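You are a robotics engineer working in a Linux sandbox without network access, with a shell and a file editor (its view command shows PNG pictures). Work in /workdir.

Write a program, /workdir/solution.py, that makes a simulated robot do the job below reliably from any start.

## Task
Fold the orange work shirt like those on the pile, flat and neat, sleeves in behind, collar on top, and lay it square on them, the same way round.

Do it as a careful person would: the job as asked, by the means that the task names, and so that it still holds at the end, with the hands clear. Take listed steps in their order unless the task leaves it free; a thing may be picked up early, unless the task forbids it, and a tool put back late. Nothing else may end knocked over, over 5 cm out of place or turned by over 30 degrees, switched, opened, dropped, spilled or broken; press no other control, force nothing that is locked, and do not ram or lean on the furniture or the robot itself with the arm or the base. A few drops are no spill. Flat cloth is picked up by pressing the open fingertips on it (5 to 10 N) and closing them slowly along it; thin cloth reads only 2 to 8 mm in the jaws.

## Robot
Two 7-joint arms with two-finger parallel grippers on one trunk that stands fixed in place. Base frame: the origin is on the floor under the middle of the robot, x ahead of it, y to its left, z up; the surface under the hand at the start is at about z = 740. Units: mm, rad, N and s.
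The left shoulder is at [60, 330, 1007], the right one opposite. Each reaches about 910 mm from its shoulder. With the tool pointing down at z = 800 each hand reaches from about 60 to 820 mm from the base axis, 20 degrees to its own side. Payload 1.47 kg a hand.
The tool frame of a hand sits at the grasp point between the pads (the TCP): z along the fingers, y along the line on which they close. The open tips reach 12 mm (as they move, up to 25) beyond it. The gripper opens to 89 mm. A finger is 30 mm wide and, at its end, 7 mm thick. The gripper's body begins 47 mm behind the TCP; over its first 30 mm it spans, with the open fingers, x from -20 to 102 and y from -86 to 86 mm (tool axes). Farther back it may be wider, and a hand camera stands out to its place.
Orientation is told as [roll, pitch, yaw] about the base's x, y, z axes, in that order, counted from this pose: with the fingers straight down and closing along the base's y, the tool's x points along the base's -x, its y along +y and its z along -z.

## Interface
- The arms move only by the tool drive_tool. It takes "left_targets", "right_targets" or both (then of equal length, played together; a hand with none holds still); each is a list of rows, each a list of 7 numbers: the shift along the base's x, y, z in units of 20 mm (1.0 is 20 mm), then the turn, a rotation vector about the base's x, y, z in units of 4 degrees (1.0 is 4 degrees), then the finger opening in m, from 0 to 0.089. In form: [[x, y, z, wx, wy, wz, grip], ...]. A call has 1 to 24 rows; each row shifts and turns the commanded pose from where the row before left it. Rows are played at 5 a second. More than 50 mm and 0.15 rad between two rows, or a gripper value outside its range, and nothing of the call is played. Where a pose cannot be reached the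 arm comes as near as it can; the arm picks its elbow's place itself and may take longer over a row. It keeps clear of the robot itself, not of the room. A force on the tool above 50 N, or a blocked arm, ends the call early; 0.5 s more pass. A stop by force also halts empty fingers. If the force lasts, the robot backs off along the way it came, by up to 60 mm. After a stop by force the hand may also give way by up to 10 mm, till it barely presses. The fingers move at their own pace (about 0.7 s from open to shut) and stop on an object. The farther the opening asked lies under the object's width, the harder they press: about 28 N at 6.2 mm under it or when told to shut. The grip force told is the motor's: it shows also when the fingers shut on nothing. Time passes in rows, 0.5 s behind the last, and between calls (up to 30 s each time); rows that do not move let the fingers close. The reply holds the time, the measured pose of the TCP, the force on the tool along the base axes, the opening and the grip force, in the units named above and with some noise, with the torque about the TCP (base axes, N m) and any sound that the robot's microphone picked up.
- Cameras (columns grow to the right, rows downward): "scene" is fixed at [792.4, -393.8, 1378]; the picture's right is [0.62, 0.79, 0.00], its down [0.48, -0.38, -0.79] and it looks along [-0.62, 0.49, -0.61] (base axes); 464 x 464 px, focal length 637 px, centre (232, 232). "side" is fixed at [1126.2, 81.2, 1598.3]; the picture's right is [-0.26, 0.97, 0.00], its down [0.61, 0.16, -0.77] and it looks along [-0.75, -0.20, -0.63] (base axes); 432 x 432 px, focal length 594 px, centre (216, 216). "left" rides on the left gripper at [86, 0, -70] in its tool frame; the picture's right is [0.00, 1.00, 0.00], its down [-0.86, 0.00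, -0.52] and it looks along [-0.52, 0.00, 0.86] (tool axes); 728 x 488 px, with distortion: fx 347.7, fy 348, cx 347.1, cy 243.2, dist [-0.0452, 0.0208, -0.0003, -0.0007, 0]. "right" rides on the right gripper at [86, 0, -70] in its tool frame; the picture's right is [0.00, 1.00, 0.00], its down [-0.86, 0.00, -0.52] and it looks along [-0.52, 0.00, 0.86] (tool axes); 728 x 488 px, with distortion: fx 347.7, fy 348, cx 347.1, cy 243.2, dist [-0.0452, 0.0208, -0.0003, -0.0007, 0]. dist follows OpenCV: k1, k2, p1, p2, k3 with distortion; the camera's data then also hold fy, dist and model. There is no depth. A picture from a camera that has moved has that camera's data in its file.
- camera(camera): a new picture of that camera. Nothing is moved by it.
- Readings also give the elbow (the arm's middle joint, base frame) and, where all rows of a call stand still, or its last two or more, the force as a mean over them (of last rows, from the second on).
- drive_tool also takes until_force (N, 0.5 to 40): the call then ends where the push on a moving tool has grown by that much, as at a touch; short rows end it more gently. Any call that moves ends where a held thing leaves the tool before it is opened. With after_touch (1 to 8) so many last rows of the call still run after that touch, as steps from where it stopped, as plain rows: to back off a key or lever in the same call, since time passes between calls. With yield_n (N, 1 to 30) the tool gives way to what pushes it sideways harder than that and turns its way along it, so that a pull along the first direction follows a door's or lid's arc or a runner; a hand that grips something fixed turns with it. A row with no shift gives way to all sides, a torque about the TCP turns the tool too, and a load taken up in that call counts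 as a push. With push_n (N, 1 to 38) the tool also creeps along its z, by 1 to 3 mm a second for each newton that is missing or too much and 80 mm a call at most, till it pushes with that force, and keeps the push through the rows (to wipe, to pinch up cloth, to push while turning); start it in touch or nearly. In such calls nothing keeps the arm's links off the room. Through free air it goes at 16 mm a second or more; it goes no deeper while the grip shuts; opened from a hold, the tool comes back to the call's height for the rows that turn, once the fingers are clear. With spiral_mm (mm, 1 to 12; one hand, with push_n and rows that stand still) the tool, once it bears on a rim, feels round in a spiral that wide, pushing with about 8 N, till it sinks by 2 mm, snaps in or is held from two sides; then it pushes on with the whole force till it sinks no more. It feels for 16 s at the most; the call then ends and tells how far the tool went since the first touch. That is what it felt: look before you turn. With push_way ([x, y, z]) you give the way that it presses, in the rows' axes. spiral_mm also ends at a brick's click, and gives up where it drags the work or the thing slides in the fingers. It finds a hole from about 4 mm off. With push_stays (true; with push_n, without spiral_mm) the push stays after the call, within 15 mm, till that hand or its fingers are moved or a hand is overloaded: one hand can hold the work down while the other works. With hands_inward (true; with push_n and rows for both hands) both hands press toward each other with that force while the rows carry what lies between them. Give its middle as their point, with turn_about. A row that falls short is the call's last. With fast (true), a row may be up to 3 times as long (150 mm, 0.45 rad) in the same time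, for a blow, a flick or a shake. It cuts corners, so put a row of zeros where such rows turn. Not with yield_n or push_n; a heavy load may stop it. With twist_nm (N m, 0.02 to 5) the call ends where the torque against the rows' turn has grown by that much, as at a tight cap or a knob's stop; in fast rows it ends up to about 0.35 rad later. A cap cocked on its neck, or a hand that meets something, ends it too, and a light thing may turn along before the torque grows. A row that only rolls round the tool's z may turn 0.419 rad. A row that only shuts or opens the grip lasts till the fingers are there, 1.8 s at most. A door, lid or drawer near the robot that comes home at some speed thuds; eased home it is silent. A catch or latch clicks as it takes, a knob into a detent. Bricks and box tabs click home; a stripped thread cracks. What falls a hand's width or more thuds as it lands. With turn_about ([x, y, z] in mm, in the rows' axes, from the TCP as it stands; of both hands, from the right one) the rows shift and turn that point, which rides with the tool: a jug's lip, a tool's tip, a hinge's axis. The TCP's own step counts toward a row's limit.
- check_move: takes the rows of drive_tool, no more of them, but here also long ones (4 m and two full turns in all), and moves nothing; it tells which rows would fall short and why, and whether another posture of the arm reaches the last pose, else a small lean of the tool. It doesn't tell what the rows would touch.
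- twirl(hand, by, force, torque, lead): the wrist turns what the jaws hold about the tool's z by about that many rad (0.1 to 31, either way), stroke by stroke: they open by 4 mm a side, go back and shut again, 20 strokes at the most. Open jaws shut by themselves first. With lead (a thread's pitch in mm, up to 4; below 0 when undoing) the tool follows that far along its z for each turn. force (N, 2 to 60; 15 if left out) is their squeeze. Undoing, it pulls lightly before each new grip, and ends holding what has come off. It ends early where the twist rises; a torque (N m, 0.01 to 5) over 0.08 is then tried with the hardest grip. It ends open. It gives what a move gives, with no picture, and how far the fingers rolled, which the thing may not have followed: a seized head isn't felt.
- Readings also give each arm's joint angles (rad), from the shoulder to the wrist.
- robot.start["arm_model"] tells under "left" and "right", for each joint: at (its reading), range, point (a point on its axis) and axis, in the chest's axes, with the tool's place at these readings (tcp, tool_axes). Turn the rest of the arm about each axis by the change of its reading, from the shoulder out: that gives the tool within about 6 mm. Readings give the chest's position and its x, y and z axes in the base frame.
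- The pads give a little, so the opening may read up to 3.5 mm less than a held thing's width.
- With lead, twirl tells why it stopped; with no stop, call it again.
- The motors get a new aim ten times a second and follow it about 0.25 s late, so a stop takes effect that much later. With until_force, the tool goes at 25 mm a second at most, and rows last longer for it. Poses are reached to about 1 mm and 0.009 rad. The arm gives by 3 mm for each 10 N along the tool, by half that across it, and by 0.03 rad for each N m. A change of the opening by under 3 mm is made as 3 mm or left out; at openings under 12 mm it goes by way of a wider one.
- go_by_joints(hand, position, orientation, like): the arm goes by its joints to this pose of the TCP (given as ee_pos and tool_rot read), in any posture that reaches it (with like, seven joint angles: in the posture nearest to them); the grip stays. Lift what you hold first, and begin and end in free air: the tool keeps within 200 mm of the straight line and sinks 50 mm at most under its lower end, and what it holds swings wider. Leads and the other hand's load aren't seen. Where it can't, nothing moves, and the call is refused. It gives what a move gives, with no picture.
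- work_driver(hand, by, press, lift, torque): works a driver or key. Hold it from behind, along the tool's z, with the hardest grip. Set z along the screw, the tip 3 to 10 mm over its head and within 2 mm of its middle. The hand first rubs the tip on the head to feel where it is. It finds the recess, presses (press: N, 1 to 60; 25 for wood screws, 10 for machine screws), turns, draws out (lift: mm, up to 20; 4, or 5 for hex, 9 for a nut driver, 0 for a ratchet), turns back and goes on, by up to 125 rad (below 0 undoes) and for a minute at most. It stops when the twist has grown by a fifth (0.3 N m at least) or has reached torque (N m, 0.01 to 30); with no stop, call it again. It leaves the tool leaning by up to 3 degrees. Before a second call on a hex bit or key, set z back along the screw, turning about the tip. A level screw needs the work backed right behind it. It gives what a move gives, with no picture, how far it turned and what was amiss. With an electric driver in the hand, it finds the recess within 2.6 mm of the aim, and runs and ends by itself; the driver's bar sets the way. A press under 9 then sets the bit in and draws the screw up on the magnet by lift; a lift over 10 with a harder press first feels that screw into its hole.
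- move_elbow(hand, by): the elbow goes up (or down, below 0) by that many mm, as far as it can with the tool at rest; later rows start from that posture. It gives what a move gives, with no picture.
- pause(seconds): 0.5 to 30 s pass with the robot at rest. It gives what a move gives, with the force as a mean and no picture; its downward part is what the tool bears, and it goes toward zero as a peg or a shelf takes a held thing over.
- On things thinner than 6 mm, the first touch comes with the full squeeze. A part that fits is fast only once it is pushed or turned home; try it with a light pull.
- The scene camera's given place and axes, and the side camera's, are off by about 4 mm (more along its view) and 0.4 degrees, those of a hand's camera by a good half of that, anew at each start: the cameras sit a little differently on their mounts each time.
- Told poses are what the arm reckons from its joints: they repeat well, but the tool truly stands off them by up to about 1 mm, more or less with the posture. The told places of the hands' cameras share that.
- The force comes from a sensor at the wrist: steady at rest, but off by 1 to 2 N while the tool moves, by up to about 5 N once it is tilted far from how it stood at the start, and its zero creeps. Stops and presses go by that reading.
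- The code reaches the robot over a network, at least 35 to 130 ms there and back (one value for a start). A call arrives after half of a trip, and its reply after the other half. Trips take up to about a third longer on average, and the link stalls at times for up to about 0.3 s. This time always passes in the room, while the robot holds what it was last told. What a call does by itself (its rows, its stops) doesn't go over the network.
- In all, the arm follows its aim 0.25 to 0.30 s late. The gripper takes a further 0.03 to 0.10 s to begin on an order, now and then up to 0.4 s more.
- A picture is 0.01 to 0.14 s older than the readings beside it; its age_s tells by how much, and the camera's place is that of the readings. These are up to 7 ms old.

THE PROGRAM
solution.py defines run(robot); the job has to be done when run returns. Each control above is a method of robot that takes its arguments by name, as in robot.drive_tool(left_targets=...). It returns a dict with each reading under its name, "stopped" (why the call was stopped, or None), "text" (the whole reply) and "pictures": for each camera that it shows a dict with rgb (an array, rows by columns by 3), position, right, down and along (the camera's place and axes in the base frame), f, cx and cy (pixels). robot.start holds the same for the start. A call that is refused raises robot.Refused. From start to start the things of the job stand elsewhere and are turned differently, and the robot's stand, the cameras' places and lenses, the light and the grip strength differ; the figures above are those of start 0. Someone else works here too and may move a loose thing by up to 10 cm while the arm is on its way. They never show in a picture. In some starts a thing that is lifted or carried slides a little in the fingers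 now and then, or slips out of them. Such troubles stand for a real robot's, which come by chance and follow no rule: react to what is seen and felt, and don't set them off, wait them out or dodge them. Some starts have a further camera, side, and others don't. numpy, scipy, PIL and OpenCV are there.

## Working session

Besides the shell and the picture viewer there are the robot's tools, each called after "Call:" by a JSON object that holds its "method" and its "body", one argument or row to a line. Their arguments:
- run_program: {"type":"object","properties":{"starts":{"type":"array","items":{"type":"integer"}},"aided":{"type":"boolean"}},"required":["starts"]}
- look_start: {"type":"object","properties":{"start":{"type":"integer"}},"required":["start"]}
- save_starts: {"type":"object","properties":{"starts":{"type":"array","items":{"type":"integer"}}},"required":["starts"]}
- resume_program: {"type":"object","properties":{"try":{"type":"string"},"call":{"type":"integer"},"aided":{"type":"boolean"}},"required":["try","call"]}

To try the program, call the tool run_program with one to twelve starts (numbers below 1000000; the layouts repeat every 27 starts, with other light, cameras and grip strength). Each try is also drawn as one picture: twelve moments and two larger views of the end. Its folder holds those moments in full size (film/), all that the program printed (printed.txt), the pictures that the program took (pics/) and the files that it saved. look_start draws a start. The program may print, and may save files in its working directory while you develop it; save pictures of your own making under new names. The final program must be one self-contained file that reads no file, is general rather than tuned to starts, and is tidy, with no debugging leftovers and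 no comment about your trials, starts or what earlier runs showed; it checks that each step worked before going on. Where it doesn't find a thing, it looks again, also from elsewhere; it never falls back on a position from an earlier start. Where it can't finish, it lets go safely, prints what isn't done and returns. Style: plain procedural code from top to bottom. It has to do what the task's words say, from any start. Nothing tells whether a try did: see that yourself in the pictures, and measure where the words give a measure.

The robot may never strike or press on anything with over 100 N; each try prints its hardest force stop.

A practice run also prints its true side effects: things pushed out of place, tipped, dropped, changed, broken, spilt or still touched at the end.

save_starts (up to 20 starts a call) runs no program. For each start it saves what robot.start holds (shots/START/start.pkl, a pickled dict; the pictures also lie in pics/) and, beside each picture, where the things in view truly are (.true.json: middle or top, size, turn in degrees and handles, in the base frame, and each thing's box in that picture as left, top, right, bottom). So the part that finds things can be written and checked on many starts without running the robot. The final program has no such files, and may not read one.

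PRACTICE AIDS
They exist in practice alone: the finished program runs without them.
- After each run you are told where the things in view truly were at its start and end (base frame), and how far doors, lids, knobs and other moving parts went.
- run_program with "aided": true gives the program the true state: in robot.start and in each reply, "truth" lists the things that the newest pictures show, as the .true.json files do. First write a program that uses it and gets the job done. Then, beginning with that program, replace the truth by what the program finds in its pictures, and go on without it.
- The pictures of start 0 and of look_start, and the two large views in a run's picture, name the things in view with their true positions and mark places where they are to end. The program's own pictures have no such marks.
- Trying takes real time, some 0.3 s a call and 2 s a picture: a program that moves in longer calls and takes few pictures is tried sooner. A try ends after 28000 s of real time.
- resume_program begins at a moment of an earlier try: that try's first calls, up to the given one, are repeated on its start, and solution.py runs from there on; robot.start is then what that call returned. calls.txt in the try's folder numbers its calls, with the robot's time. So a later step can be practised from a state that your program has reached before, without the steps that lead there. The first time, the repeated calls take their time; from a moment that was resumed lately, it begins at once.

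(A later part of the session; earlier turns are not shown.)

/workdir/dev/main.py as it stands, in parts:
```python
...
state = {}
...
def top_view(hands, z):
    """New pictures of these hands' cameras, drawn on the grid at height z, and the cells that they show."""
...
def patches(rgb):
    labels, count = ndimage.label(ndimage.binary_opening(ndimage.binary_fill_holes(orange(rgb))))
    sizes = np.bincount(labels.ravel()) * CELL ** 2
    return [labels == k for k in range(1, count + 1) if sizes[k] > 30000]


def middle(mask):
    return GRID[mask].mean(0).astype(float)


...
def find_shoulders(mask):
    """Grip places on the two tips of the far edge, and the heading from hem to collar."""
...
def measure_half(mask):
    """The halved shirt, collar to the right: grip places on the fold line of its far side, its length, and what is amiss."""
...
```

```bash
cd /workdir && python3 dev/fin2.py runs/052_*
```

```text
052_start5400    pile [353. 280.] shirt [363. 287.] end [364. 287.] beyond[near,right,far,left] [-2.  5. 12.  3.] collar off -0 
052_start5401    pile [355. 280.] shirt [362. 286.] end [363. 285.] beyond[near,right,far,left] [-4. -5. 14. 10.] collar off -7 
052_start5402    pile [354. 282.] shirt [373. 288.] end [372. 289.] beyond[near,right,far,left] [ 5.  0. 14.  6.] collar off -0 
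052_start5403    pile [353. 279.] shirt [369. 285.] end [372. 284.] beyond[near,right,far,left] [ 2.  2. 12.  6.] collar off 2 
052_start5404    pile [355. 283.] shirt [364. 285.] end [364. 288.] beyond[near,right,far,left] [-4.  5. 12. -3.] collar off -0 
052_start5406    pile [357. 282.] shirt [370. 288.] end [369. 289.] beyond[near,right,far,left] [-1.  7. 14.  1.] collar off -0 
052_start5408    pile [355. 283.] shirt [371. 293.] end [372. 292.] beyond[near,right,far,left] [-0.  5. 16.  5.] collar off -1 
052_start5411    pile [359. 284.] shirt [375. 290.] end [374. 293.] beyond[near,right,far,left] [ 7.  6. 12.  3.] collar off -6 
052_start5412    pile [351. 280.] shirt [363. 288.] end [366. 286.] beyond[near,right,far,left] [-2. -0. 14.  9.] collar off -1 
052_start5419    pile [355. 283.] shirt [370. 287.] end [369. 288.] beyond[near,right,far,left] [-1.  5. 14.  2.] collar off -2 
052_start5423    pile [355. 279.] shirt [380. 288.] end [385. 287.] beyond[near,right,far,left] [11.  3. 14.  9.] collar off -0 
052_start5425    pile [354. 278.] shirt [378. 286.] end [376. 285.] beyond[near,right,far,left] [12. 10. 12. -2.] collar off 2 
```

View /tmp/s.png

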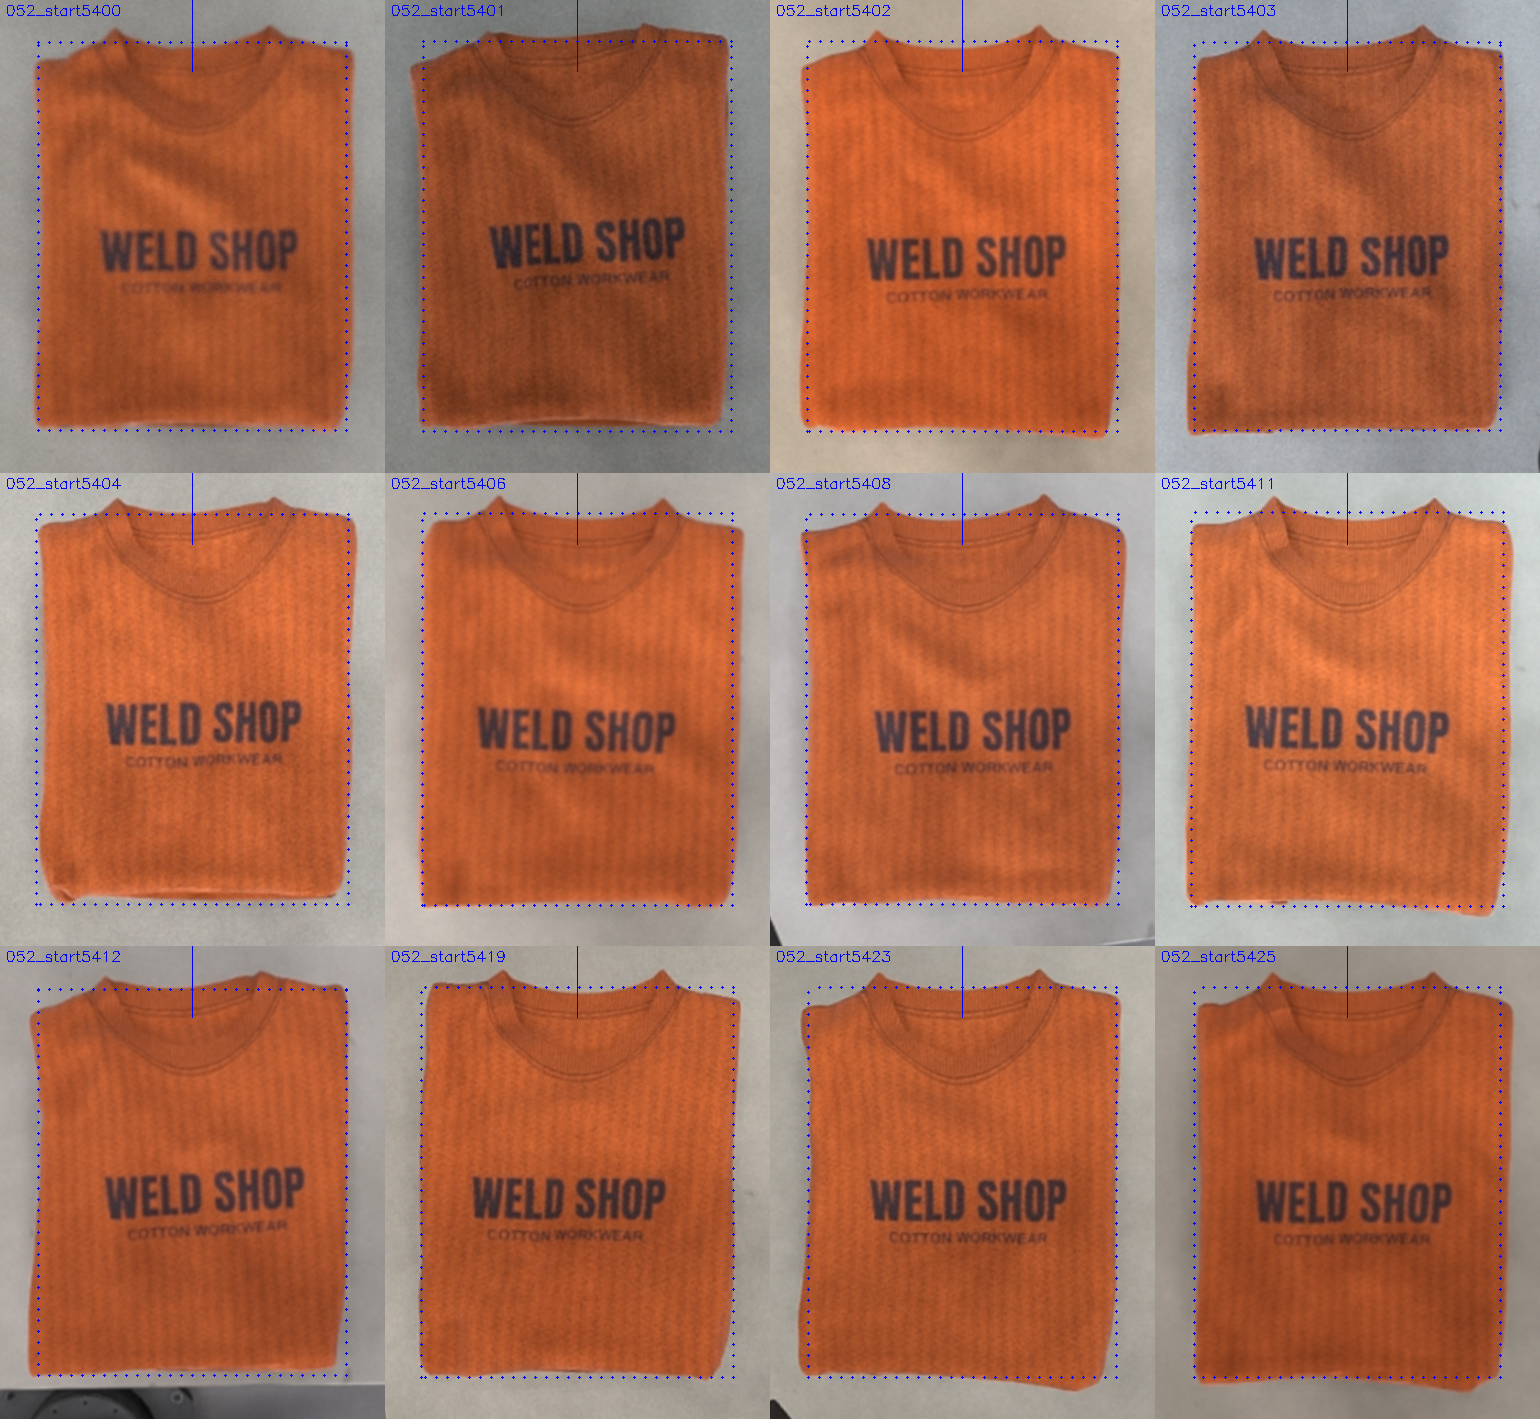

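```bash
cd /workdir && cmp solution.py dev/main.py && python3 - <<'E'
import ast,re
s=open('solution.py').read(); t=ast.parse(s)
names=[n.name for n in t.body if isinstance(n,(ast.FunctionDef,ast.ClassDef))]+[x.id for n in t.body if isinstance(n,ast.Assign) for x in ast.walk(n.targets[0]) if isinstance(x,ast.Name)]
print('unused:',[n for n in names if len(re.findall(r'\b%s\b'%n,s))<2]); print('longest line',max(map(len,s.splitlines())),'lines',len(s.splitlines()))
print([l for l in s.splitlines() if re.search(r'open\(|truth|imwrite|pickle|print\(|start \d|trial|debug',l)])
print([900005%27,812356%27,444447%27])
E
cat runs/05[12]_*/printed.txt | head
```

```text
unused: ['run']
longest line 129 lines 644
['            print("Not done: %s (%s)" % (job, reason))']
[14, 7, 0]
```

Call:
{"method": "run_program", "body": {
  "starts": [810005,810007,810009,123457,234571,345689,456791,567899,678917,789121,891233,912349]
}}

```text
start 810005: the program ran to its end; ended at 157 s after 83 calls; force stops 0; side effects: none; picture: runs/053_start810005/film.png
truly, at the start (base frame, mm): orange work shirt middle [461.0, 65.0, 759.0], its own corners (two of the hem, then the upper outer ends) [[477.0, 315.0, 742.0], [307.0, -99.0, 745.0], [476.0, -133.0, 741.0], [554.0, 243.0, 741.0]], the middle of its top edge [553.0, 6.0, 742.0], 37% lying open; folded orange work shirt middle [504.0, -442.0, 789.0], turned -72.0 degrees; folded orange work shirt middle [510.0, -440.0, 769.0], turned -71.0 degrees; folded orange work shirt middle [507.0, -444.0, 749.0], turned -74.0 degrees
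truly, at the end (base frame, mm): orange work shirt middle [510.0, -443.0, 809.0], its own corners (two of the hem, then the upper outer ends) [[621.0, -374.0, 800.0], [644.0, -433.0, 802.0], [550.0, -362.0, 800.0], [565.0, -450.0, 806.0]], the middle of its top edge [684.0, -377.0, 801.0], 29% lying open; folded orange work shirt middle [514.0, -439.0, 789.0], turned -70.0 degrees

start 810007: the program ran to its end; ended at 164 s after 88 calls; force stops 0; side effects: none; picture: runs/053_start810007/film.png
truly, at the start (base frame, mm): orange work shirt middle [491.0, -19.0, 759.0], its own corners (two of the hem, then the upper outer ends) [[394.0, 212.0, 742.0], [425.0, -234.0, 745.0], [592.0, -190.0, 741.0], [495.0, 181.0, 741.0]], the middle of its top edge [600.0, -32.0, 742.0], 37% lying open; folded orange work shirt middle [459.0, -523.0, 789.0], turned -94.0 degrees; folded orange work shirt middle [472.0, -521.0, 769.0], turned -93.0 degrees; folded orange work shirt middle [465.0, -530.0, 749.0], turned -95.0 degrees
truly, at the end (base frame, mm): orange work shirt middle [459.0, -523.0, 809.0], its own corners (two of the hem, then the upper outer ends) [[595.0, -495.0, 801.0], [593.0, -573.0, 802.0], [534.0, -461.0, 800.0], [512.0, -563.0, 810.0]], the middle of its top edge [643.0, -534.0, 800.0], 29% lying open; folded orange work shirt middle [462.0, -524.0, 789.0], turned -93.0 degrees

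start 810009: the program ran to its end; ended at 166 s after 90 calls; force stops 0; side effects: none; picture: runs/053_start810009/film.png
truly, at the start (base frame, mm): orange work shirt middle [413.0, -117.0, 759.0], its own corners (two of the hem, then the upper outer ends) [[331.0, 120.0, 742.0], [333.0, -327.0, 745.0], [502.0, -295.0, 741.0], [430.0, 83.0, 741.0]], the middle of its top edge [520.0, -137.0, 742.0], 37% lying open; folded orange work shirt middle [510.0, -597.0, 789.0], turned -94.0 degrees; folded orange work shirt middle [522.0, -594.0, 769.0], turned -93.0 degrees; folded orange work shirt middle [516.0, -603.0, 749.0], turned -95.0 degrees
truly, at the end (base frame, mm): orange work shirt middle [497.0, -591.0, 810.0], its own corners (two of the hem, then the upper outer ends) [[643.0, -556.0, 802.0], [614.0, -621.0, 803.0], [575.0, -524.0, 800.0], [541.0, -630.0, 808.0]], the middle of its top edge [683.0, -612.0, 800.0], 29% lying open; folded orange work shirt middle [505.0, -596.0, 789.0], turned -94.0 degrees

start 123457: the program ran to its end; ended at 160 s after 84 calls; force stops 0; side effects: none; picture: runs/053_start123457/film.png
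truly, at the start (base frame, mm): orange work shirt middle [455.0, 110.0, 759.0], its own corners (two of the hem, then the upper outer ends) [[394.0, 352.0, 742.0], [357.0, -93.0, 745.0], [529.0, -75.0, 741.0], [489.0, 307.0, 741.0]], the middle of its top edge [561.0, 81.0, 742.0], 37% lying open; folded orange work shirt middle [559.0, -437.0, 789.0], turned -75.0 degrees; folded orange work shirt middle [566.0, -432.0, 769.0], turned -74.0 degrees; folded orange work shirt middle [563.0, -436.0, 749.0], turned -77.0 degrees
truly, at the end (base frame, mm): orange work shirt middle [557.0, -442.0, 810.0], its own corners (two of the hem, then the upper outer ends) [[671.0, -404.0, 800.0], [707.0, -465.0, 802.0], [604.0, -375.0, 800.0], [629.0, -476.0, 804.0]], the middle of its top edge [737.0, -389.0, 801.0], 30% lying open; folded orange work shirt middle [563.0, -441.0, 789.0], turned -74.0 degrees

start 234571: the program ran to its end; ended at 150 s after 83 calls; force stops 0; side effects: none; picture: runs/053_start234571/film.png
truly, at the start (base frame, mm): orange work shirt middle [361.0, 6.0, 759.0], its own corners (two of the hem, then the upper outer ends) [[270.0, 239.0, 742.0], [291.0, -208.0, 745.0], [458.0, -168.0, 741.0], [370.0, 206.0, 741.0]], the middle of its top edge [470.0, -9.0, 742.0], 37% lying open; folded orange work shirt middle [546.0, -483.0, 789.0], turned -105.0 degrees; folded orange work shirt middle [557.0, -480.0, 769.0], turned -104.0 degrees; folded orange work shirt middle [549.0, -482.0, 749.0], turned -106.0 degrees
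truly, at the end (base frame, mm): orange work shirt middle [541.0, -484.0, 810.0], its own corners (two of the hem, then the upper outer ends) [[677.0, -489.0, 800.0], [662.0, -564.0, 800.0], [621.0, -441.0, 800.0], [573.0, -546.0, 812.0]], the middle of its top edge [718.0, -531.0, 800.0], 29% lying open; folded orange work shirt middle [545.0, -485.0, 789.0], turned -105.0 degrees

start 345689: the program ran to its end; ended at 152 s after 82 calls; force stops 0; side effects: none; picture: runs/053_start345689/film.png
truly, at the start (base frame, mm): orange work shirt middle [544.0, 87.0, 759.0], its own corners (two of the hem, then the upper outer ends) [[520.0, 336.0, 742.0], [418.0, -99.0, 745.0], [590.0, -106.0, 741.0], [607.0, 277.0, 741.0]], the middle of its top edge [644.0, 43.0, 742.0], 37% lying open
truly, at the end (base frame, mm): orange work shirt middle [558.0, -439.0, 810.0], its own corners (two of the hem, then the upper outer ends) [[696.0, -416.0, 800.0], [675.0, -492.0, 804.0], [648.0, -389.0, 800.0], [576.0, -485.0, 813.0]], the middle of its top edge [740.0, -470.0, 800.0], 28% lying open; folded orange work shirt middle [566.0, -441.0, 789.0], turned -101.0 degrees

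start 456791: the program ran to its end; ended at 158 s after 86 calls; force stops 0; side effects: none; picture: runs/053_start456791/film.png
truly, at the start (base frame, mm): orange work shirt middle [461.0, 65.0, 759.0], its own corners (two of the hem, then the upper outer ends) [[477.0, 315.0, 742.0], [307.0, -99.0, 745.0], [476.0, -133.0, 741.0], [554.0, 243.0, 741.0]], the middle of its top edge [553.0, 6.0, 742.0], 37% lying open; folded orange work shirt middle [504.0, -442.0, 789.0], turned -72.0 degrees; folded orange work shirt middle [510.0, -440.0, 769.0], turned -71.0 degrees; folded orange work shirt middle [507.0, -444.0, 749.0], turned -74.0 degrees
truly, at the end (base frame, mm): orange work shirt middle [508.0, -448.0, 810.0], its own corners (two of the hem, then the upper outer ends) [[617.0, -399.0, 801.0], [668.0, -461.0, 803.0], [555.0, -370.0, 800.0], [557.0, -475.0, 805.0]], the middle of its top edge [679.0, -377.0, 800.0], 30% lying open; folded orange work shirt middle [511.0, -443.0, 789.0], turned -69.0 degrees

start 567899: the program ran to its end; ended at 149 s after 82 calls; force stops 0; side effects: none; picture: runs/053_start567899/film.png
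truly, at the start (base frame, mm): orange work shirt middle [544.0, 87.0, 759.0], its own corners (two of the hem, then the upper outer ends) [[520.0, 336.0, 742.0], [418.0, -99.0, 745.0], [590.0, -106.0, 741.0], [607.0, 277.0, 741.0]], the middle of its top edge [644.0, 43.0, 742.0], 37% lying open; folded orange work shirt middle [570.0, -438.0, 789.0], turned -101.0 degrees; folded orange work shirt middle [582.0, -439.0, 769.0], turned -100.0 degrees; folded orange work shirt middle [575.0, -441.0, 749.0], turned -103.0 degrees
truly, at the end (base frame, mm): orange work shirt middle [545.0, -434.0, 810.0], its own corners (two of the hem, then the upper outer ends) [[673.0, -435.0, 802.0], [659.0, -484.0, 804.0], [631.0, -379.0, 801.0], [592.0, -484.0, 811.0]], the middle of its top edge [731.0, -460.0, 800.0], 29% lying open; folded orange work shirt middle [565.0, -439.0, 789.0], turned -100.0 degrees

start 678917: the program ran to its end; ended at 162 s after 88 calls; force stops 0; side effects: none; picture: runs/053_start678917/film.png
truly, at the start (base frame, mm): orange work shirt middle [397.0, -33.0, 759.0], its own corners (two of the hem, then the upper outer ends) [[317.0, 204.0, 742.0], [316.0, -243.0, 745.0], [485.0, -211.0, 741.0], [415.0, 167.0, 741.0]], the middle of its top edge [504.0, -53.0, 742.0], 37% lying open; folded orange work shirt middle [469.0, -537.0, 789.0], turned -93.0 degrees; folded orange work shirt middle [482.0, -532.0, 769.0], turned -92.0 degrees; folded orange work shirt middle [475.0, -542.0, 749.0], turned -94.0 degrees
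truly, at the end (base frame, mm): orange work shirt middle [456.0, -548.0, 809.0], its own corners (two of the hem, then the upper outer ends) [[594.0, -525.0, 800.0], [587.0, -581.0, 800.0], [521.0, -485.0, 800.0], [507.0, -587.0, 808.0]], the middle of its top edge [643.0, -552.0, 800.0], 29% lying open; folded orange work shirt middle [470.0, -542.0, 789.0], turned -92.0 degrees

start 789121: the program ran to its end; ended at 156 s after 86 calls; force stops 0; side effects: none; picture: runs/053_start789121/film.png
truly, at the start (base frame, mm): orange work shirt middle [386.0, -1.0, 759.0], its own corners (two of the hem, then the upper outer ends) [[270.0, 221.0, 742.0], [339.0, -221.0, 745.0], [501.0, -163.0, 741.0], [373.0, 199.0, 741.0]], the middle of its top edge [496.0, -5.0, 742.0], 37% lying open; folded orange work shirt middle [530.0, -524.0, 789.0], turned -99.0 degrees; folded orange work shirt middle [542.0, -527.0, 769.0], turned -98.0 degrees; folded orange work shirt middle [535.0, -529.0, 749.0], turned -101.0 degrees
truly, at the end (base frame, mm): orange work shirt middle [505.0, -519.0, 810.0], its own corners (two of the hem, then the upper outer ends) [[618.0, -502.0, 806.0], [588.0, -549.0, 805.0], [605.0, -474.0, 800.0], [546.0, -552.0, 817.0]], the middle of its top edge [682.0, -533.0, 802.0], 29% lying open; folded orange work shirt middle [525.0, -525.0, 789.0], turned -98.0 degrees

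start 891233: the program ran to its end; ended at 159 s after 84 calls; force stops 0; side effects: none; picture: runs/053_start891233/film.png
truly, at the start (base frame, mm): orange work shirt middle [488.0, 48.0, 759.0], its own corners (two of the hem, then the upper outer ends) [[419.0, 288.0, 742.0], [396.0, -158.0, 745.0], [567.0, -135.0, 741.0], [516.0, 246.0, 741.0]], the middle of its top edge [594.0, 22.0, 742.0], 37% lying open; folded orange work shirt middle [473.0, -483.0, 789.0], turned -75.0 degrees; folded orange work shirt middle [479.0, -478.0, 769.0], turned -74.0 degrees; folded orange work shirt middle [476.0, -482.0, 749.0], turned -77.0 degrees
truly, at the end (base frame, mm): orange work shirt middle [473.0, -483.0, 809.0], its own corners (two of the hem, then the upper outer ends) [[602.0, -383.0, 800.0], [596.0, -450.0, 801.0], [527.0, -388.0, 800.0], [519.0, -511.0, 808.0]], the middle of its top edge [644.0, -434.0, 800.0], 28% lying open; folded orange work shirt middle [477.0, -482.0, 789.0], turned -73.0 degrees

start 912349: the program ran to its end; ended at 162 s after 85 calls; force stops 0; side effects: none; picture: runs/053_start912349/film.png
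truly, at the start (base frame, mm): orange work shirt middle [386.0, -1.0, 759.0], its own corners (two of the hem, then the upper outer ends) [[270.0, 221.0, 742.0], [339.0, -221.0, 745.0], [501.0, -163.0, 741.0], [373.0, 199.0, 741.0]], the middle of its top edge [496.0, -5.0, 742.0], 37% lying open
truly, at the end (base frame, mm): orange work shirt middle [525.0, -525.0, 810.0], its own corners (two of the hem, then the upper outer ends) [[662.0, -515.0, 800.0], [652.0, -574.0, 800.0], [600.0, -469.0, 800.0], [568.0, -550.0, 808.0]], the middle of its top edge [704.0, -559.0, 800.0], 28% lying open; folded orange work shirt middle [534.0, -527.0, 789.0], turned -98.0 degrees
```

```bash
cd /workdir && python3 dev/fin2.py runs/053_*; cat runs/053_*/printed.txt | head
```

```text
053_start123457  pile [351. 280.] shirt [367. 286.] end [366. 286.] beyond[near,right,far,left] [-3.  7. 18.  2.] collar off 1 
053_start234571  pile [350. 280.] shirt [361. 287.] end [360. 288.] beyond[near,right,far,left] [-6.  6. 16.  2.] collar off 1 
053_start345689  pile [353. 281.] shirt [368. 282.] end [369. 282.] beyond[near,right,far,left] [-0. -1. 16.  5.] collar off -1 
053_start456791  pile [360. 286.] shirt [373. 293.] end [373. 295.] beyond[near,right,far,left] [-2.  7. 16. -1.] collar off 2 
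053_start567899  pile [358. 285.] shirt [384. 285.] end [386. 285.] beyond[near,right,far,left] [17. -2.  9.  3.] collar off 2 
053_start678917  pile [356. 280.] shirt [372. 286.] end [372. 287.] beyond[near,right,far,left] [ 4.  8. 12. -2.] collar off -1 
053_start789121  pile [356. 284.] shirt [386. 290.] end [390. 289.] beyond[near,right,far,left] [20.  1. 12.  8.] collar off 2 
053_start810005  pile [356. 282.] shirt [363. 287.] end [363. 289.] beyond[near,right,far,left] [-4.  3. 12.  1.] collar off -4 
053_start810007  pile [351. 280.] shirt [360. 290.] end [360. 289.] beyond[near,right,far,left] [-5.  3. 14.  7.] collar off -4 
053_start810009  pile [354. 282.] shirt [374. 285.] end [375. 284.] beyond[near,right,far,left] [ 5.  1. 16.  7.] collar off -9 
053_start891233  pile [354. 278.] shirt [361. 282.] end [361. 282.] beyond[near,right,far,left] [-4.  2.  8.  8.] collar off -5 
053_start912349  pile [356. 283.] shirt [363. 288.] end [363. 288.] beyond[near,right,far,left] [-2.  2. 11.  7.] collar off -10 
```

View /tmp/s.png

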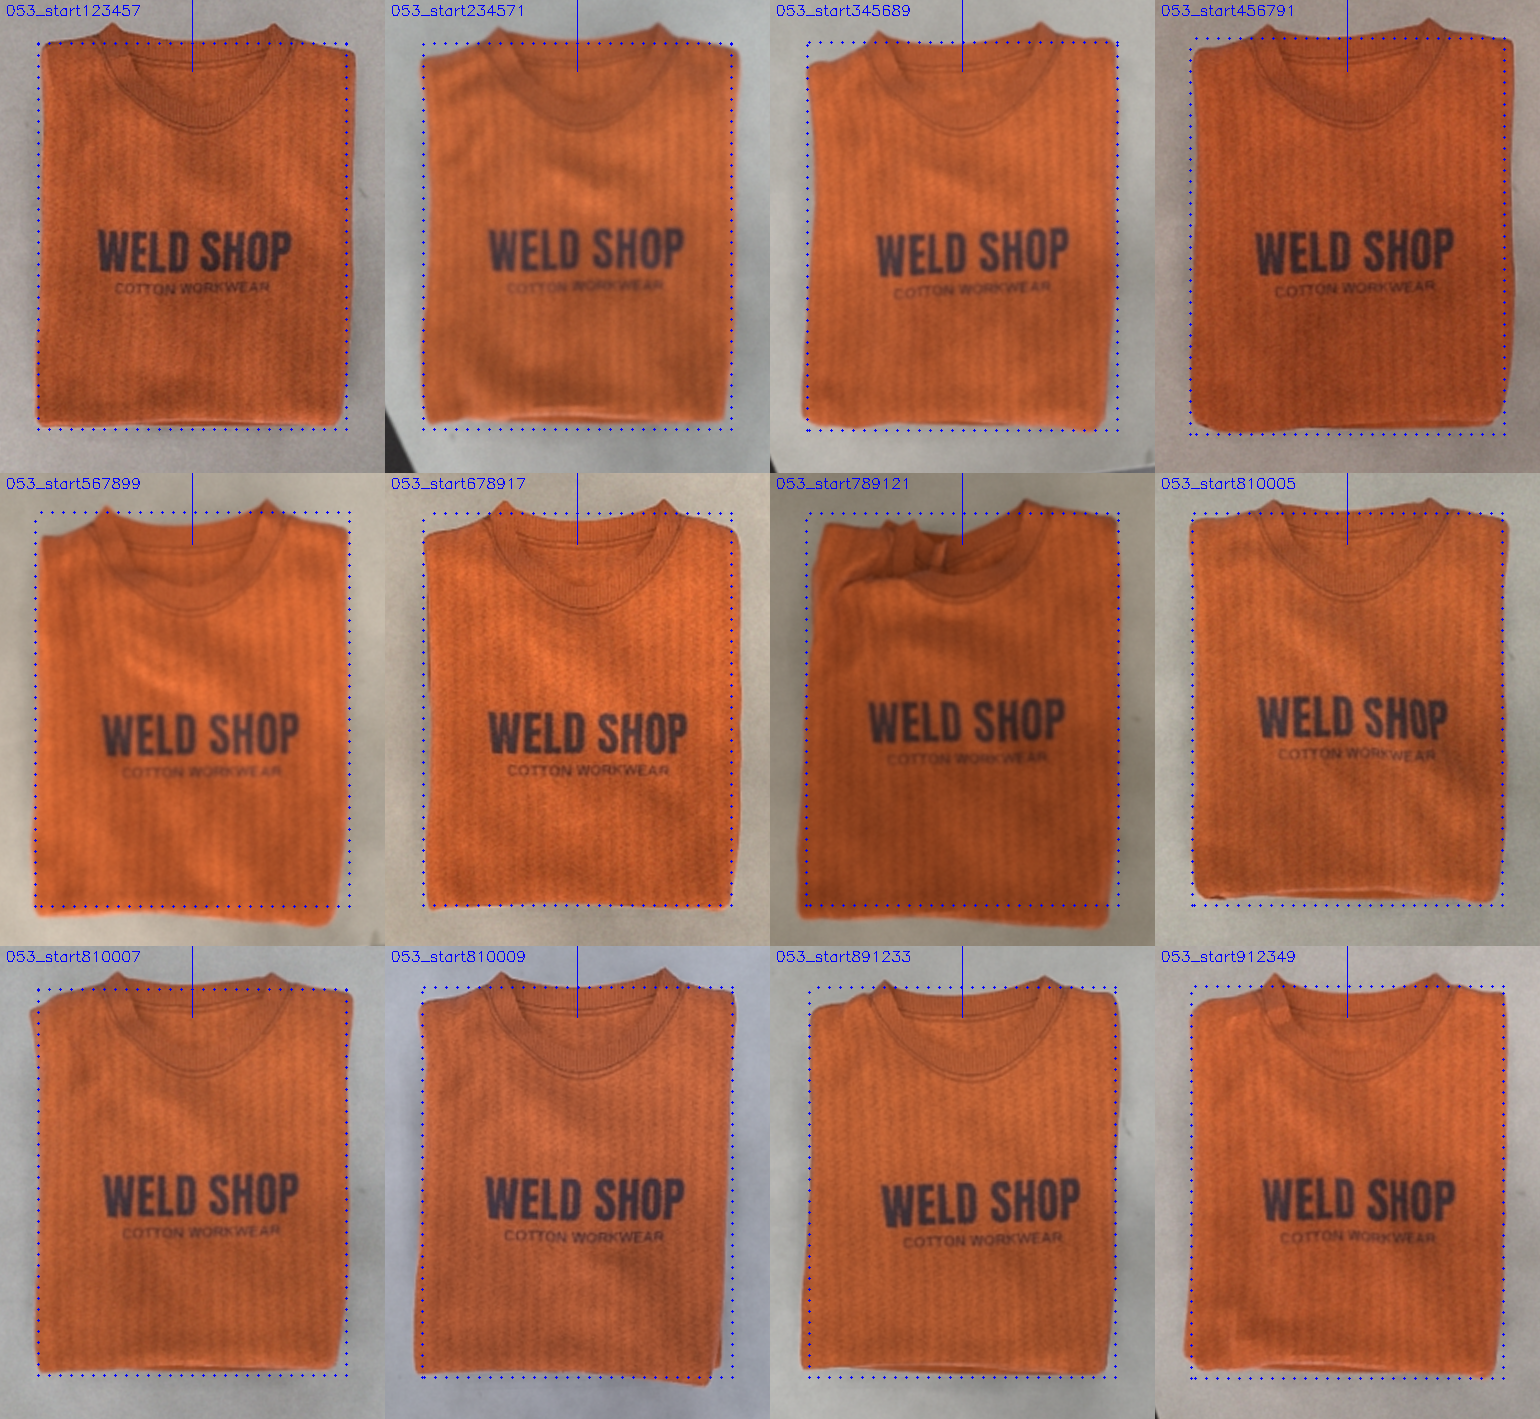

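View /tmp/e.png

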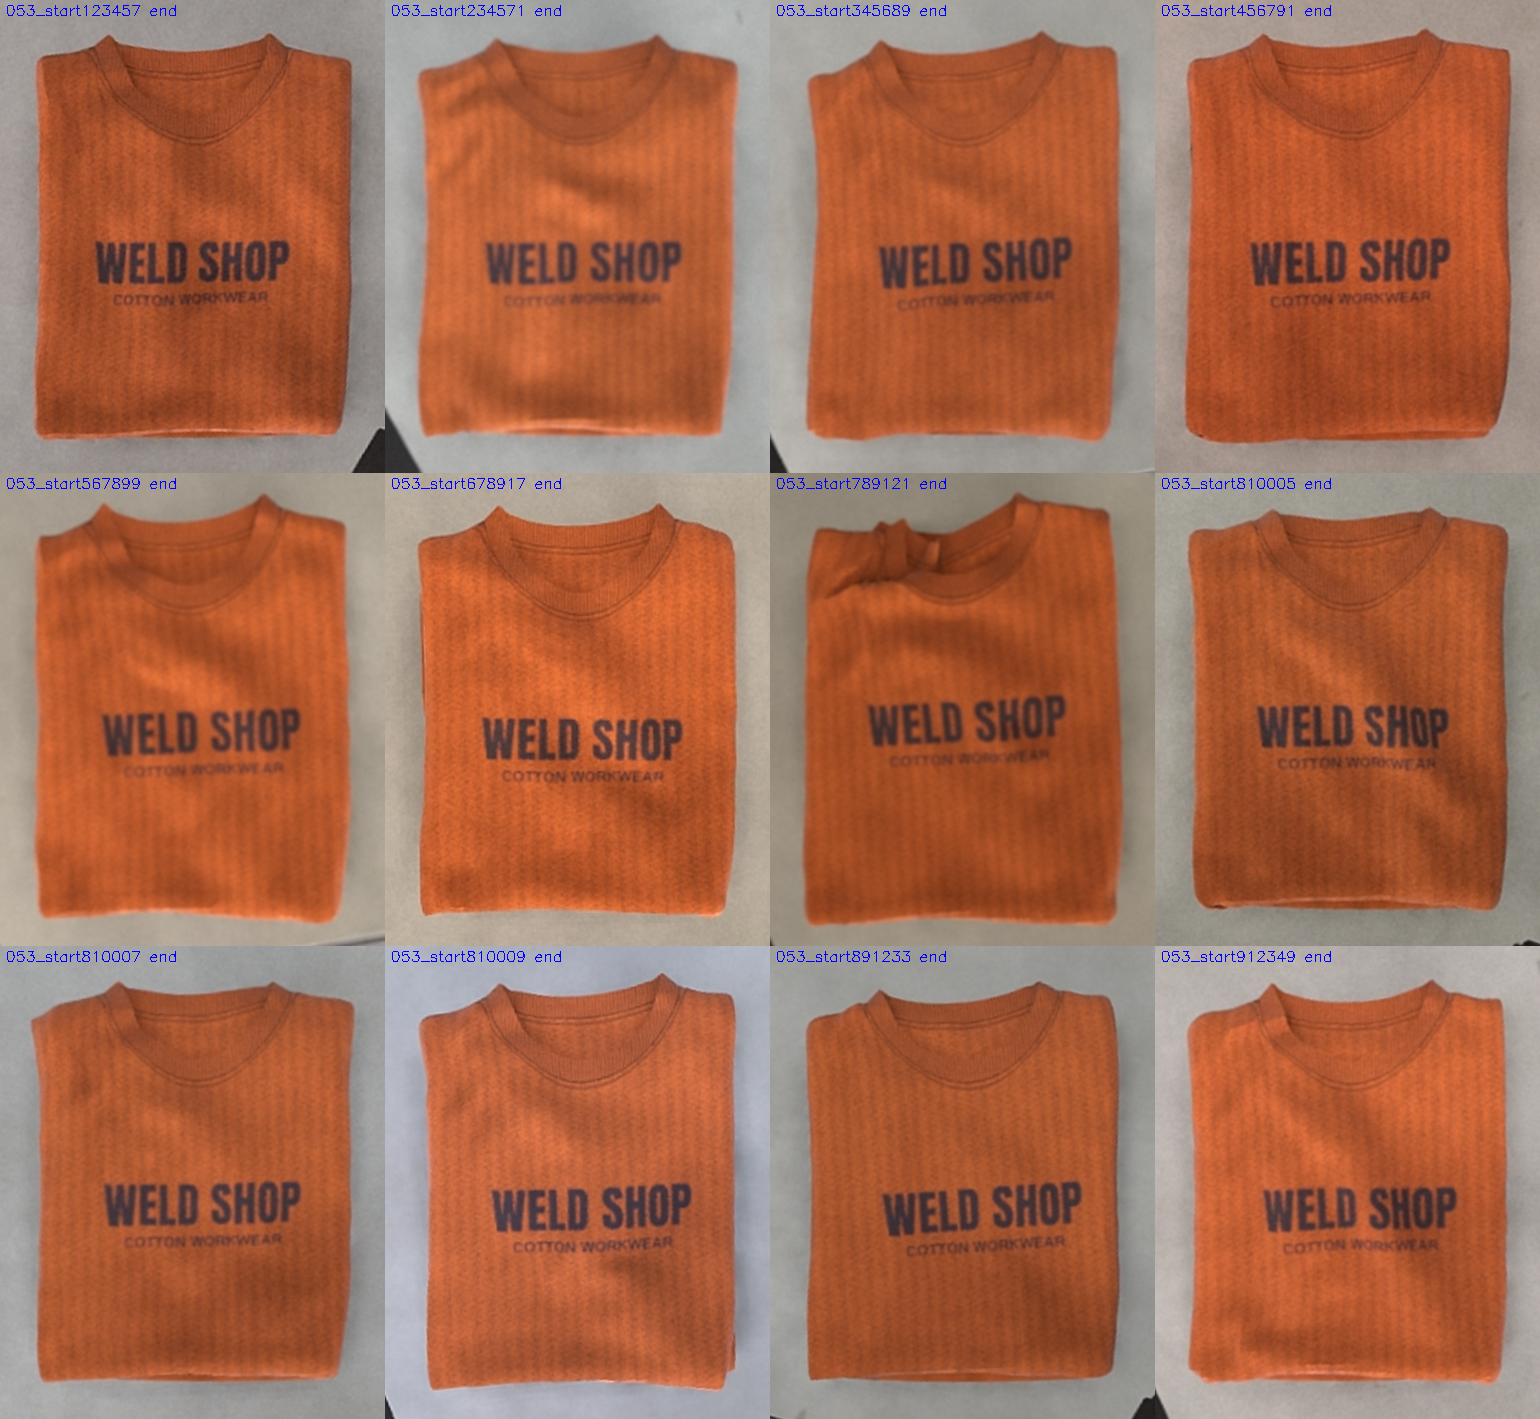

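```bash
cd /workdir && cat > dev/half2.py <<'E'
import sys,glob,json,cv2,numpy as np
sys.path.insert(0,'/workdir/dev')
import main as m
from PIL import Image
def load(f):
    c={k:(np.array(v) if isinstance(v,list) else v) for k,v in json.load(open(f[:-3]+'json')).items()}
    c['rgb']=np.array(Image.open(f).convert('RGB')); return c
class R:
    def camera(self,camera): return {"pictures":{camera:self.cams[camera]}}
def files(d):
    F=[f for f in sorted(glob.glob(d+'/pics/*.png')) if not f.split('/')[-1].startswith('000') and ('left' in f or 'right' in f)]
    return F,[i for i,f in enumerate(F) if 'left' in f.split('/')[-1]]
def half(d):
    F,L=files(d); i=L[-2]
    r=R(); r.cams={'left':load(F[i]),'right':load(F[i+1])}; m.state['robot']=r
    rgb,_=m.top_view(m.HANDS,752)
    mask=max([k for k in m.patches(rgb) if m.middle(k)[1]>0],key=np.sum)
    return rgb,mask,F,L
if __name__=='__main__':
    ims=[]
    for d in sys.argv[1:]:
        rgb,mask,F,L=half(d); g,length,fault=m.measure_half(mask)
        print(d,{h:v.round() for h,v in g.items()},round(length),len(L))
        o=rgb[...,::-1].copy()
        for v in g.values(): cv2.circle(o,(int((900-v[1])/2),int((1100-v[0])/2)),3,(255,0,0),-1)
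        o=cv2.resize(o[100:430,250:510],None,fx=1.5,fy=1.5,interpolation=cv2.INTER_CUBIC); cv2.putText(o,d[5:],(5,15),0,.5,(255,0,0),1)
        h=cv2.resize(cv2.imread(F[L[-1]+2]),(390,261))
        ims.append(np.vstack([o,h]))
    while len(ims)%4: ims.append(np.zeros_like(ims[0]))
    cv2.imwrite('/tmp/h.png',np.vstack([np.hstack(ims[k:k+4]) for k in range(0,len(ims),4)]))
E
python3 dev/half2.py runs/053_start789121 runs/053_start567899 runs/046_start127 runs/050_start168 runs/053_start912349 runs/052_start5419 runs/053_start234571 runs/053_start678917; sed -n 50,75p runs/053_start789121/calls.txt | tr '\n' ';'
```

```text
runs/053_start789121 {'left': array([683., 326.]), 'right': array([662., 102.])} 380 6
runs/053_start567899 {'left': array([727., 300.]), 'right': array([685.,  57.])} 358 6
runs/046_start127 {'left': array([668., 326.]), 'right': array([656.,  88.])} 366 6
runs/050_start168 {'left': array([670., 319.]), 'right': array([658.,  84.])} 369 6
runs/053_start912349 {'left': array([689., 309.]), 'right': array([665.,  60.])} 354 6
runs/052_start5419 {'left': array([669., 321.]), 'right': array([656.,  73.])} 356 6
runs/053_start234571 {'left': array([682., 319.]), 'right': array([664.,  76.])} 361 6
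runs/053_start678917 {'left': array([680., 317.]), 'right': array([669.,  74.])} 361 6
50 88.0 s camera;51 88.2 s camera;52 92.0 s drive_tool;53 93.1 s drive_tool;54 93.2 s camera;55 93.3 s camera;56 94.8 s drive_tool;57 100.7 s drive_tool;58 101.9 s drive_tool;59 103.2 s drive_tool;60 106.3 s drive_tool;61 108.7 s drive_tool;62 110.4 s move_elbow;63 111.4 s drive_tool;64 111.4 s camera;65 114.7 s drive_tool;66 118.7 s drive_tool;67 120.8 s drive_tool;68 122.4 s drive_tool;69 125.3 s drive_tool;70 127.4 s drive_tool;71 127.5 s camera;72 130.2 s go_by_joints;73 134.1 s go_by_joints;74 135.2 s drive_tool;75 135.3 s camera;
```

View /tmp/h.png

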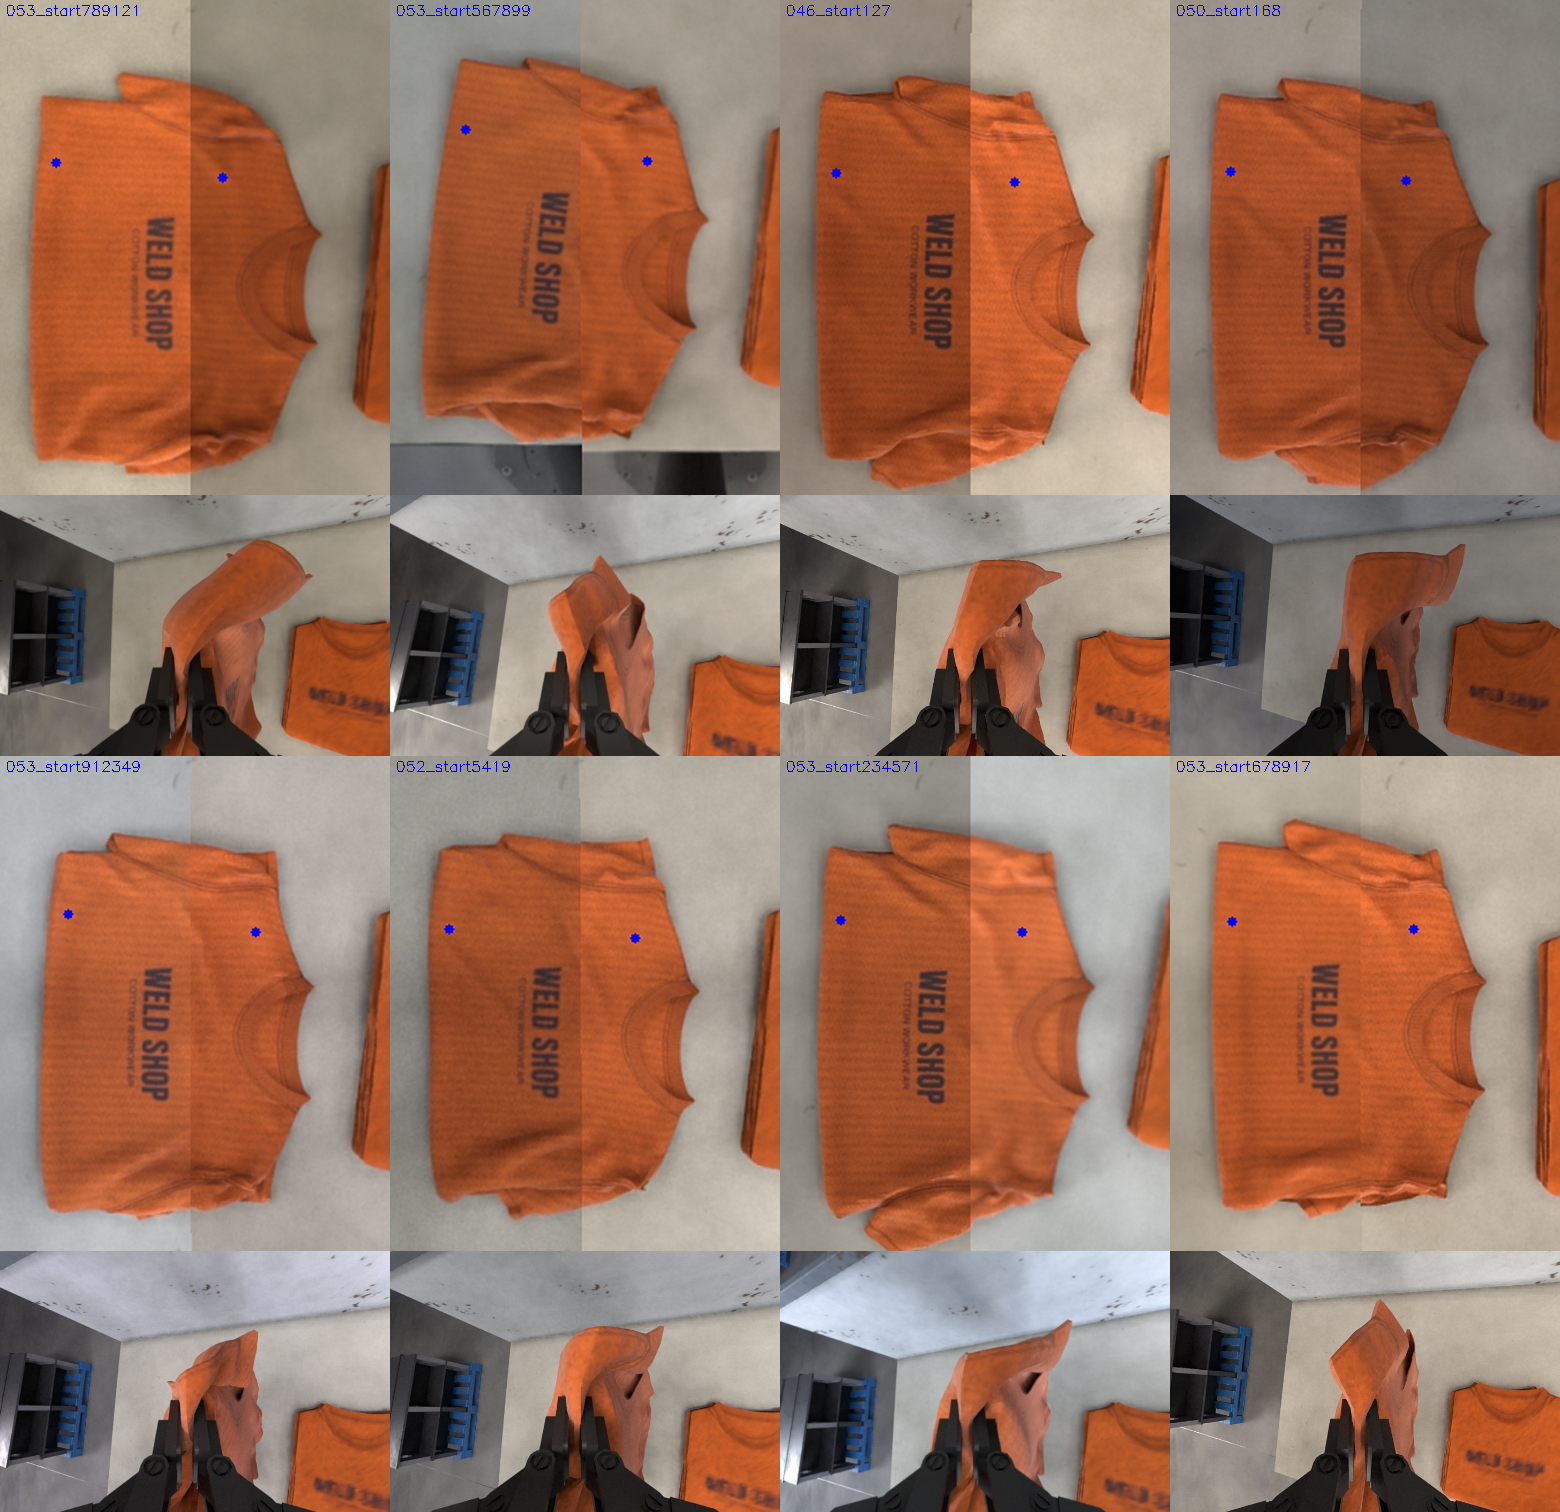

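```bash
cd /workdir && ls runs/053_start789121/film runs/053_start912349/film | tr '\n' ' '; sed -n 1,32p runs/053_start789121/calls.txt | tr '\n' ';'; echo; sed -n 1,32p runs/053_start912349/calls.txt | tr '\n' ';'
cat > /tmp/v.py <<'E'
import sys; sys.path.insert(0,'/workdir/dev')
from half2 import *
ims=[]
for d in sys.argv[1:]:
    F,L=files(d); i=L[1]
    r=R(); r.cams={'left':load(F[i]),'right':load(F[i+1])}; m.state['robot']=r
    rgb,_=m.top_view(m.HANDS,745)
    mask=sorted(m.patches(rgb),key=lambda k:-m.middle(k)[1])[0]
    sp,yaw=m.find_shoulders(mask); print(d,{h:v.round() for h,v in sp.items()},yaw)
    o=rgb[...,::-1].copy()
    for v in sp.values(): cv2.circle(o,(int((900-v[1])/2),int((1100-v[0])/2)),2,(255,0,0),-1)
    ims.append(cv2.resize(o[220:450,290:610],None,fx=2,fy=2,interpolation=cv2.INTER_CUBIC))
cv2.imwrite('/tmp/h.png',np.vstack([np.hstack(ims[:2]),np.hstack(ims[2:])]))
E
python3 /tmp/v.py runs/053_start789121 runs/053_start912349 runs/052_start5419 runs/046_start127
```

```text
runs/053_start789121/film: 00_0s.png 01_13s.png 02_28s.png 03_42s.png 04_54s.png 05_68s.png 06_88s.png 07_101s.png 08_115s.png 09_127s.png 10_144s.png 11_156s.png  runs/053_start912349/film: 00_0s.png 01_13s.png 02_29s.png 03_45s.png 04_58s.png 05_72s.png 06_90s.png 07_104s.png 08_119s.png 09_133s.png 10_151s.png 11_162s.png 1 4.0 s go_by_joints;2 7.8 s go_by_joints;3 9.0 s drive_tool;4 9.1 s camera;5 9.2 s camera;6 11.2 s drive_tool;7 11.3 s camera;8 13.1 s drive_tool;9 13.2 s camera;10 13.3 s camera;11 16.7 s drive_tool;12 16.8 s camera;13 16.9 s camera;14 18.4 s drive_tool;15 21.8 s drive_tool;16 27.6 s drive_tool;17 29.5 s drive_tool;18 32.5 s drive_tool;19 35.4 s drive_tool;20 37.0 s move_elbow;21 38.0 s drive_tool;22 39.0 s drive_tool;23 41.9 s drive_tool;24 45.7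 s drive_tool;25 48.3 s drive_tool;26 49.2 s drive_tool;27 50.2 s drive_tool;28 52.5 s drive_tool;29 54.3 s drive_tool;30 58.1 s drive_tool;31 59.8 s drive_tool;32 59.9 s camera;
1 4.0 s go_by_joints;2 7.9 s go_by_joints;3 9.2 s drive_tool;4 9.3 s camera;5 9.4 s camera;6 11.4 s drive_tool;7 11.5 s camera;8 13.4 s drive_tool;9 13.5 s camera;10 13.7 s camera;11 17.2 s drive_tool;12 17.4 s camera;13 17.5 s camera;14 19.9 s drive_tool;15 23.3 s drive_tool;16 29.2 s drive_tool;17 30.4 s drive_tool;18 33.5 s drive_tool;19 37.3 s drive_tool;20 38.9 s move_elbow;21 40.0 s drive_tool;22 41.0 s drive_tool;23 44.8 s drive_tool;24 48.7 s drive_tool;25 51.3 s drive_tool;26 52.4 s drive_tool;27 53.4 s drive_tool;28 55.8 s drive_tool;29 58.5 s drive_tool;30 61.6 s drive_tool;31 62.8 s drive_tool;32 62.9 s camera;runs/053_start789121 {'left': array([470., 189.]), 'right': array([ 611., -116.])} 24.863696571751866
runs/053_start912349 {'left': array([473., 187.]), 'right': array([ 619., -117.])} 25.65567072787885
runs/052_start5419 {'left': array([473., 189.]), 'right': array([ 619., -112.])} 25.80871518425223
runs/046_start127 {'left': array([473., 187.]), 'right': array([ 615., -111.])} 25.445406496548834
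```

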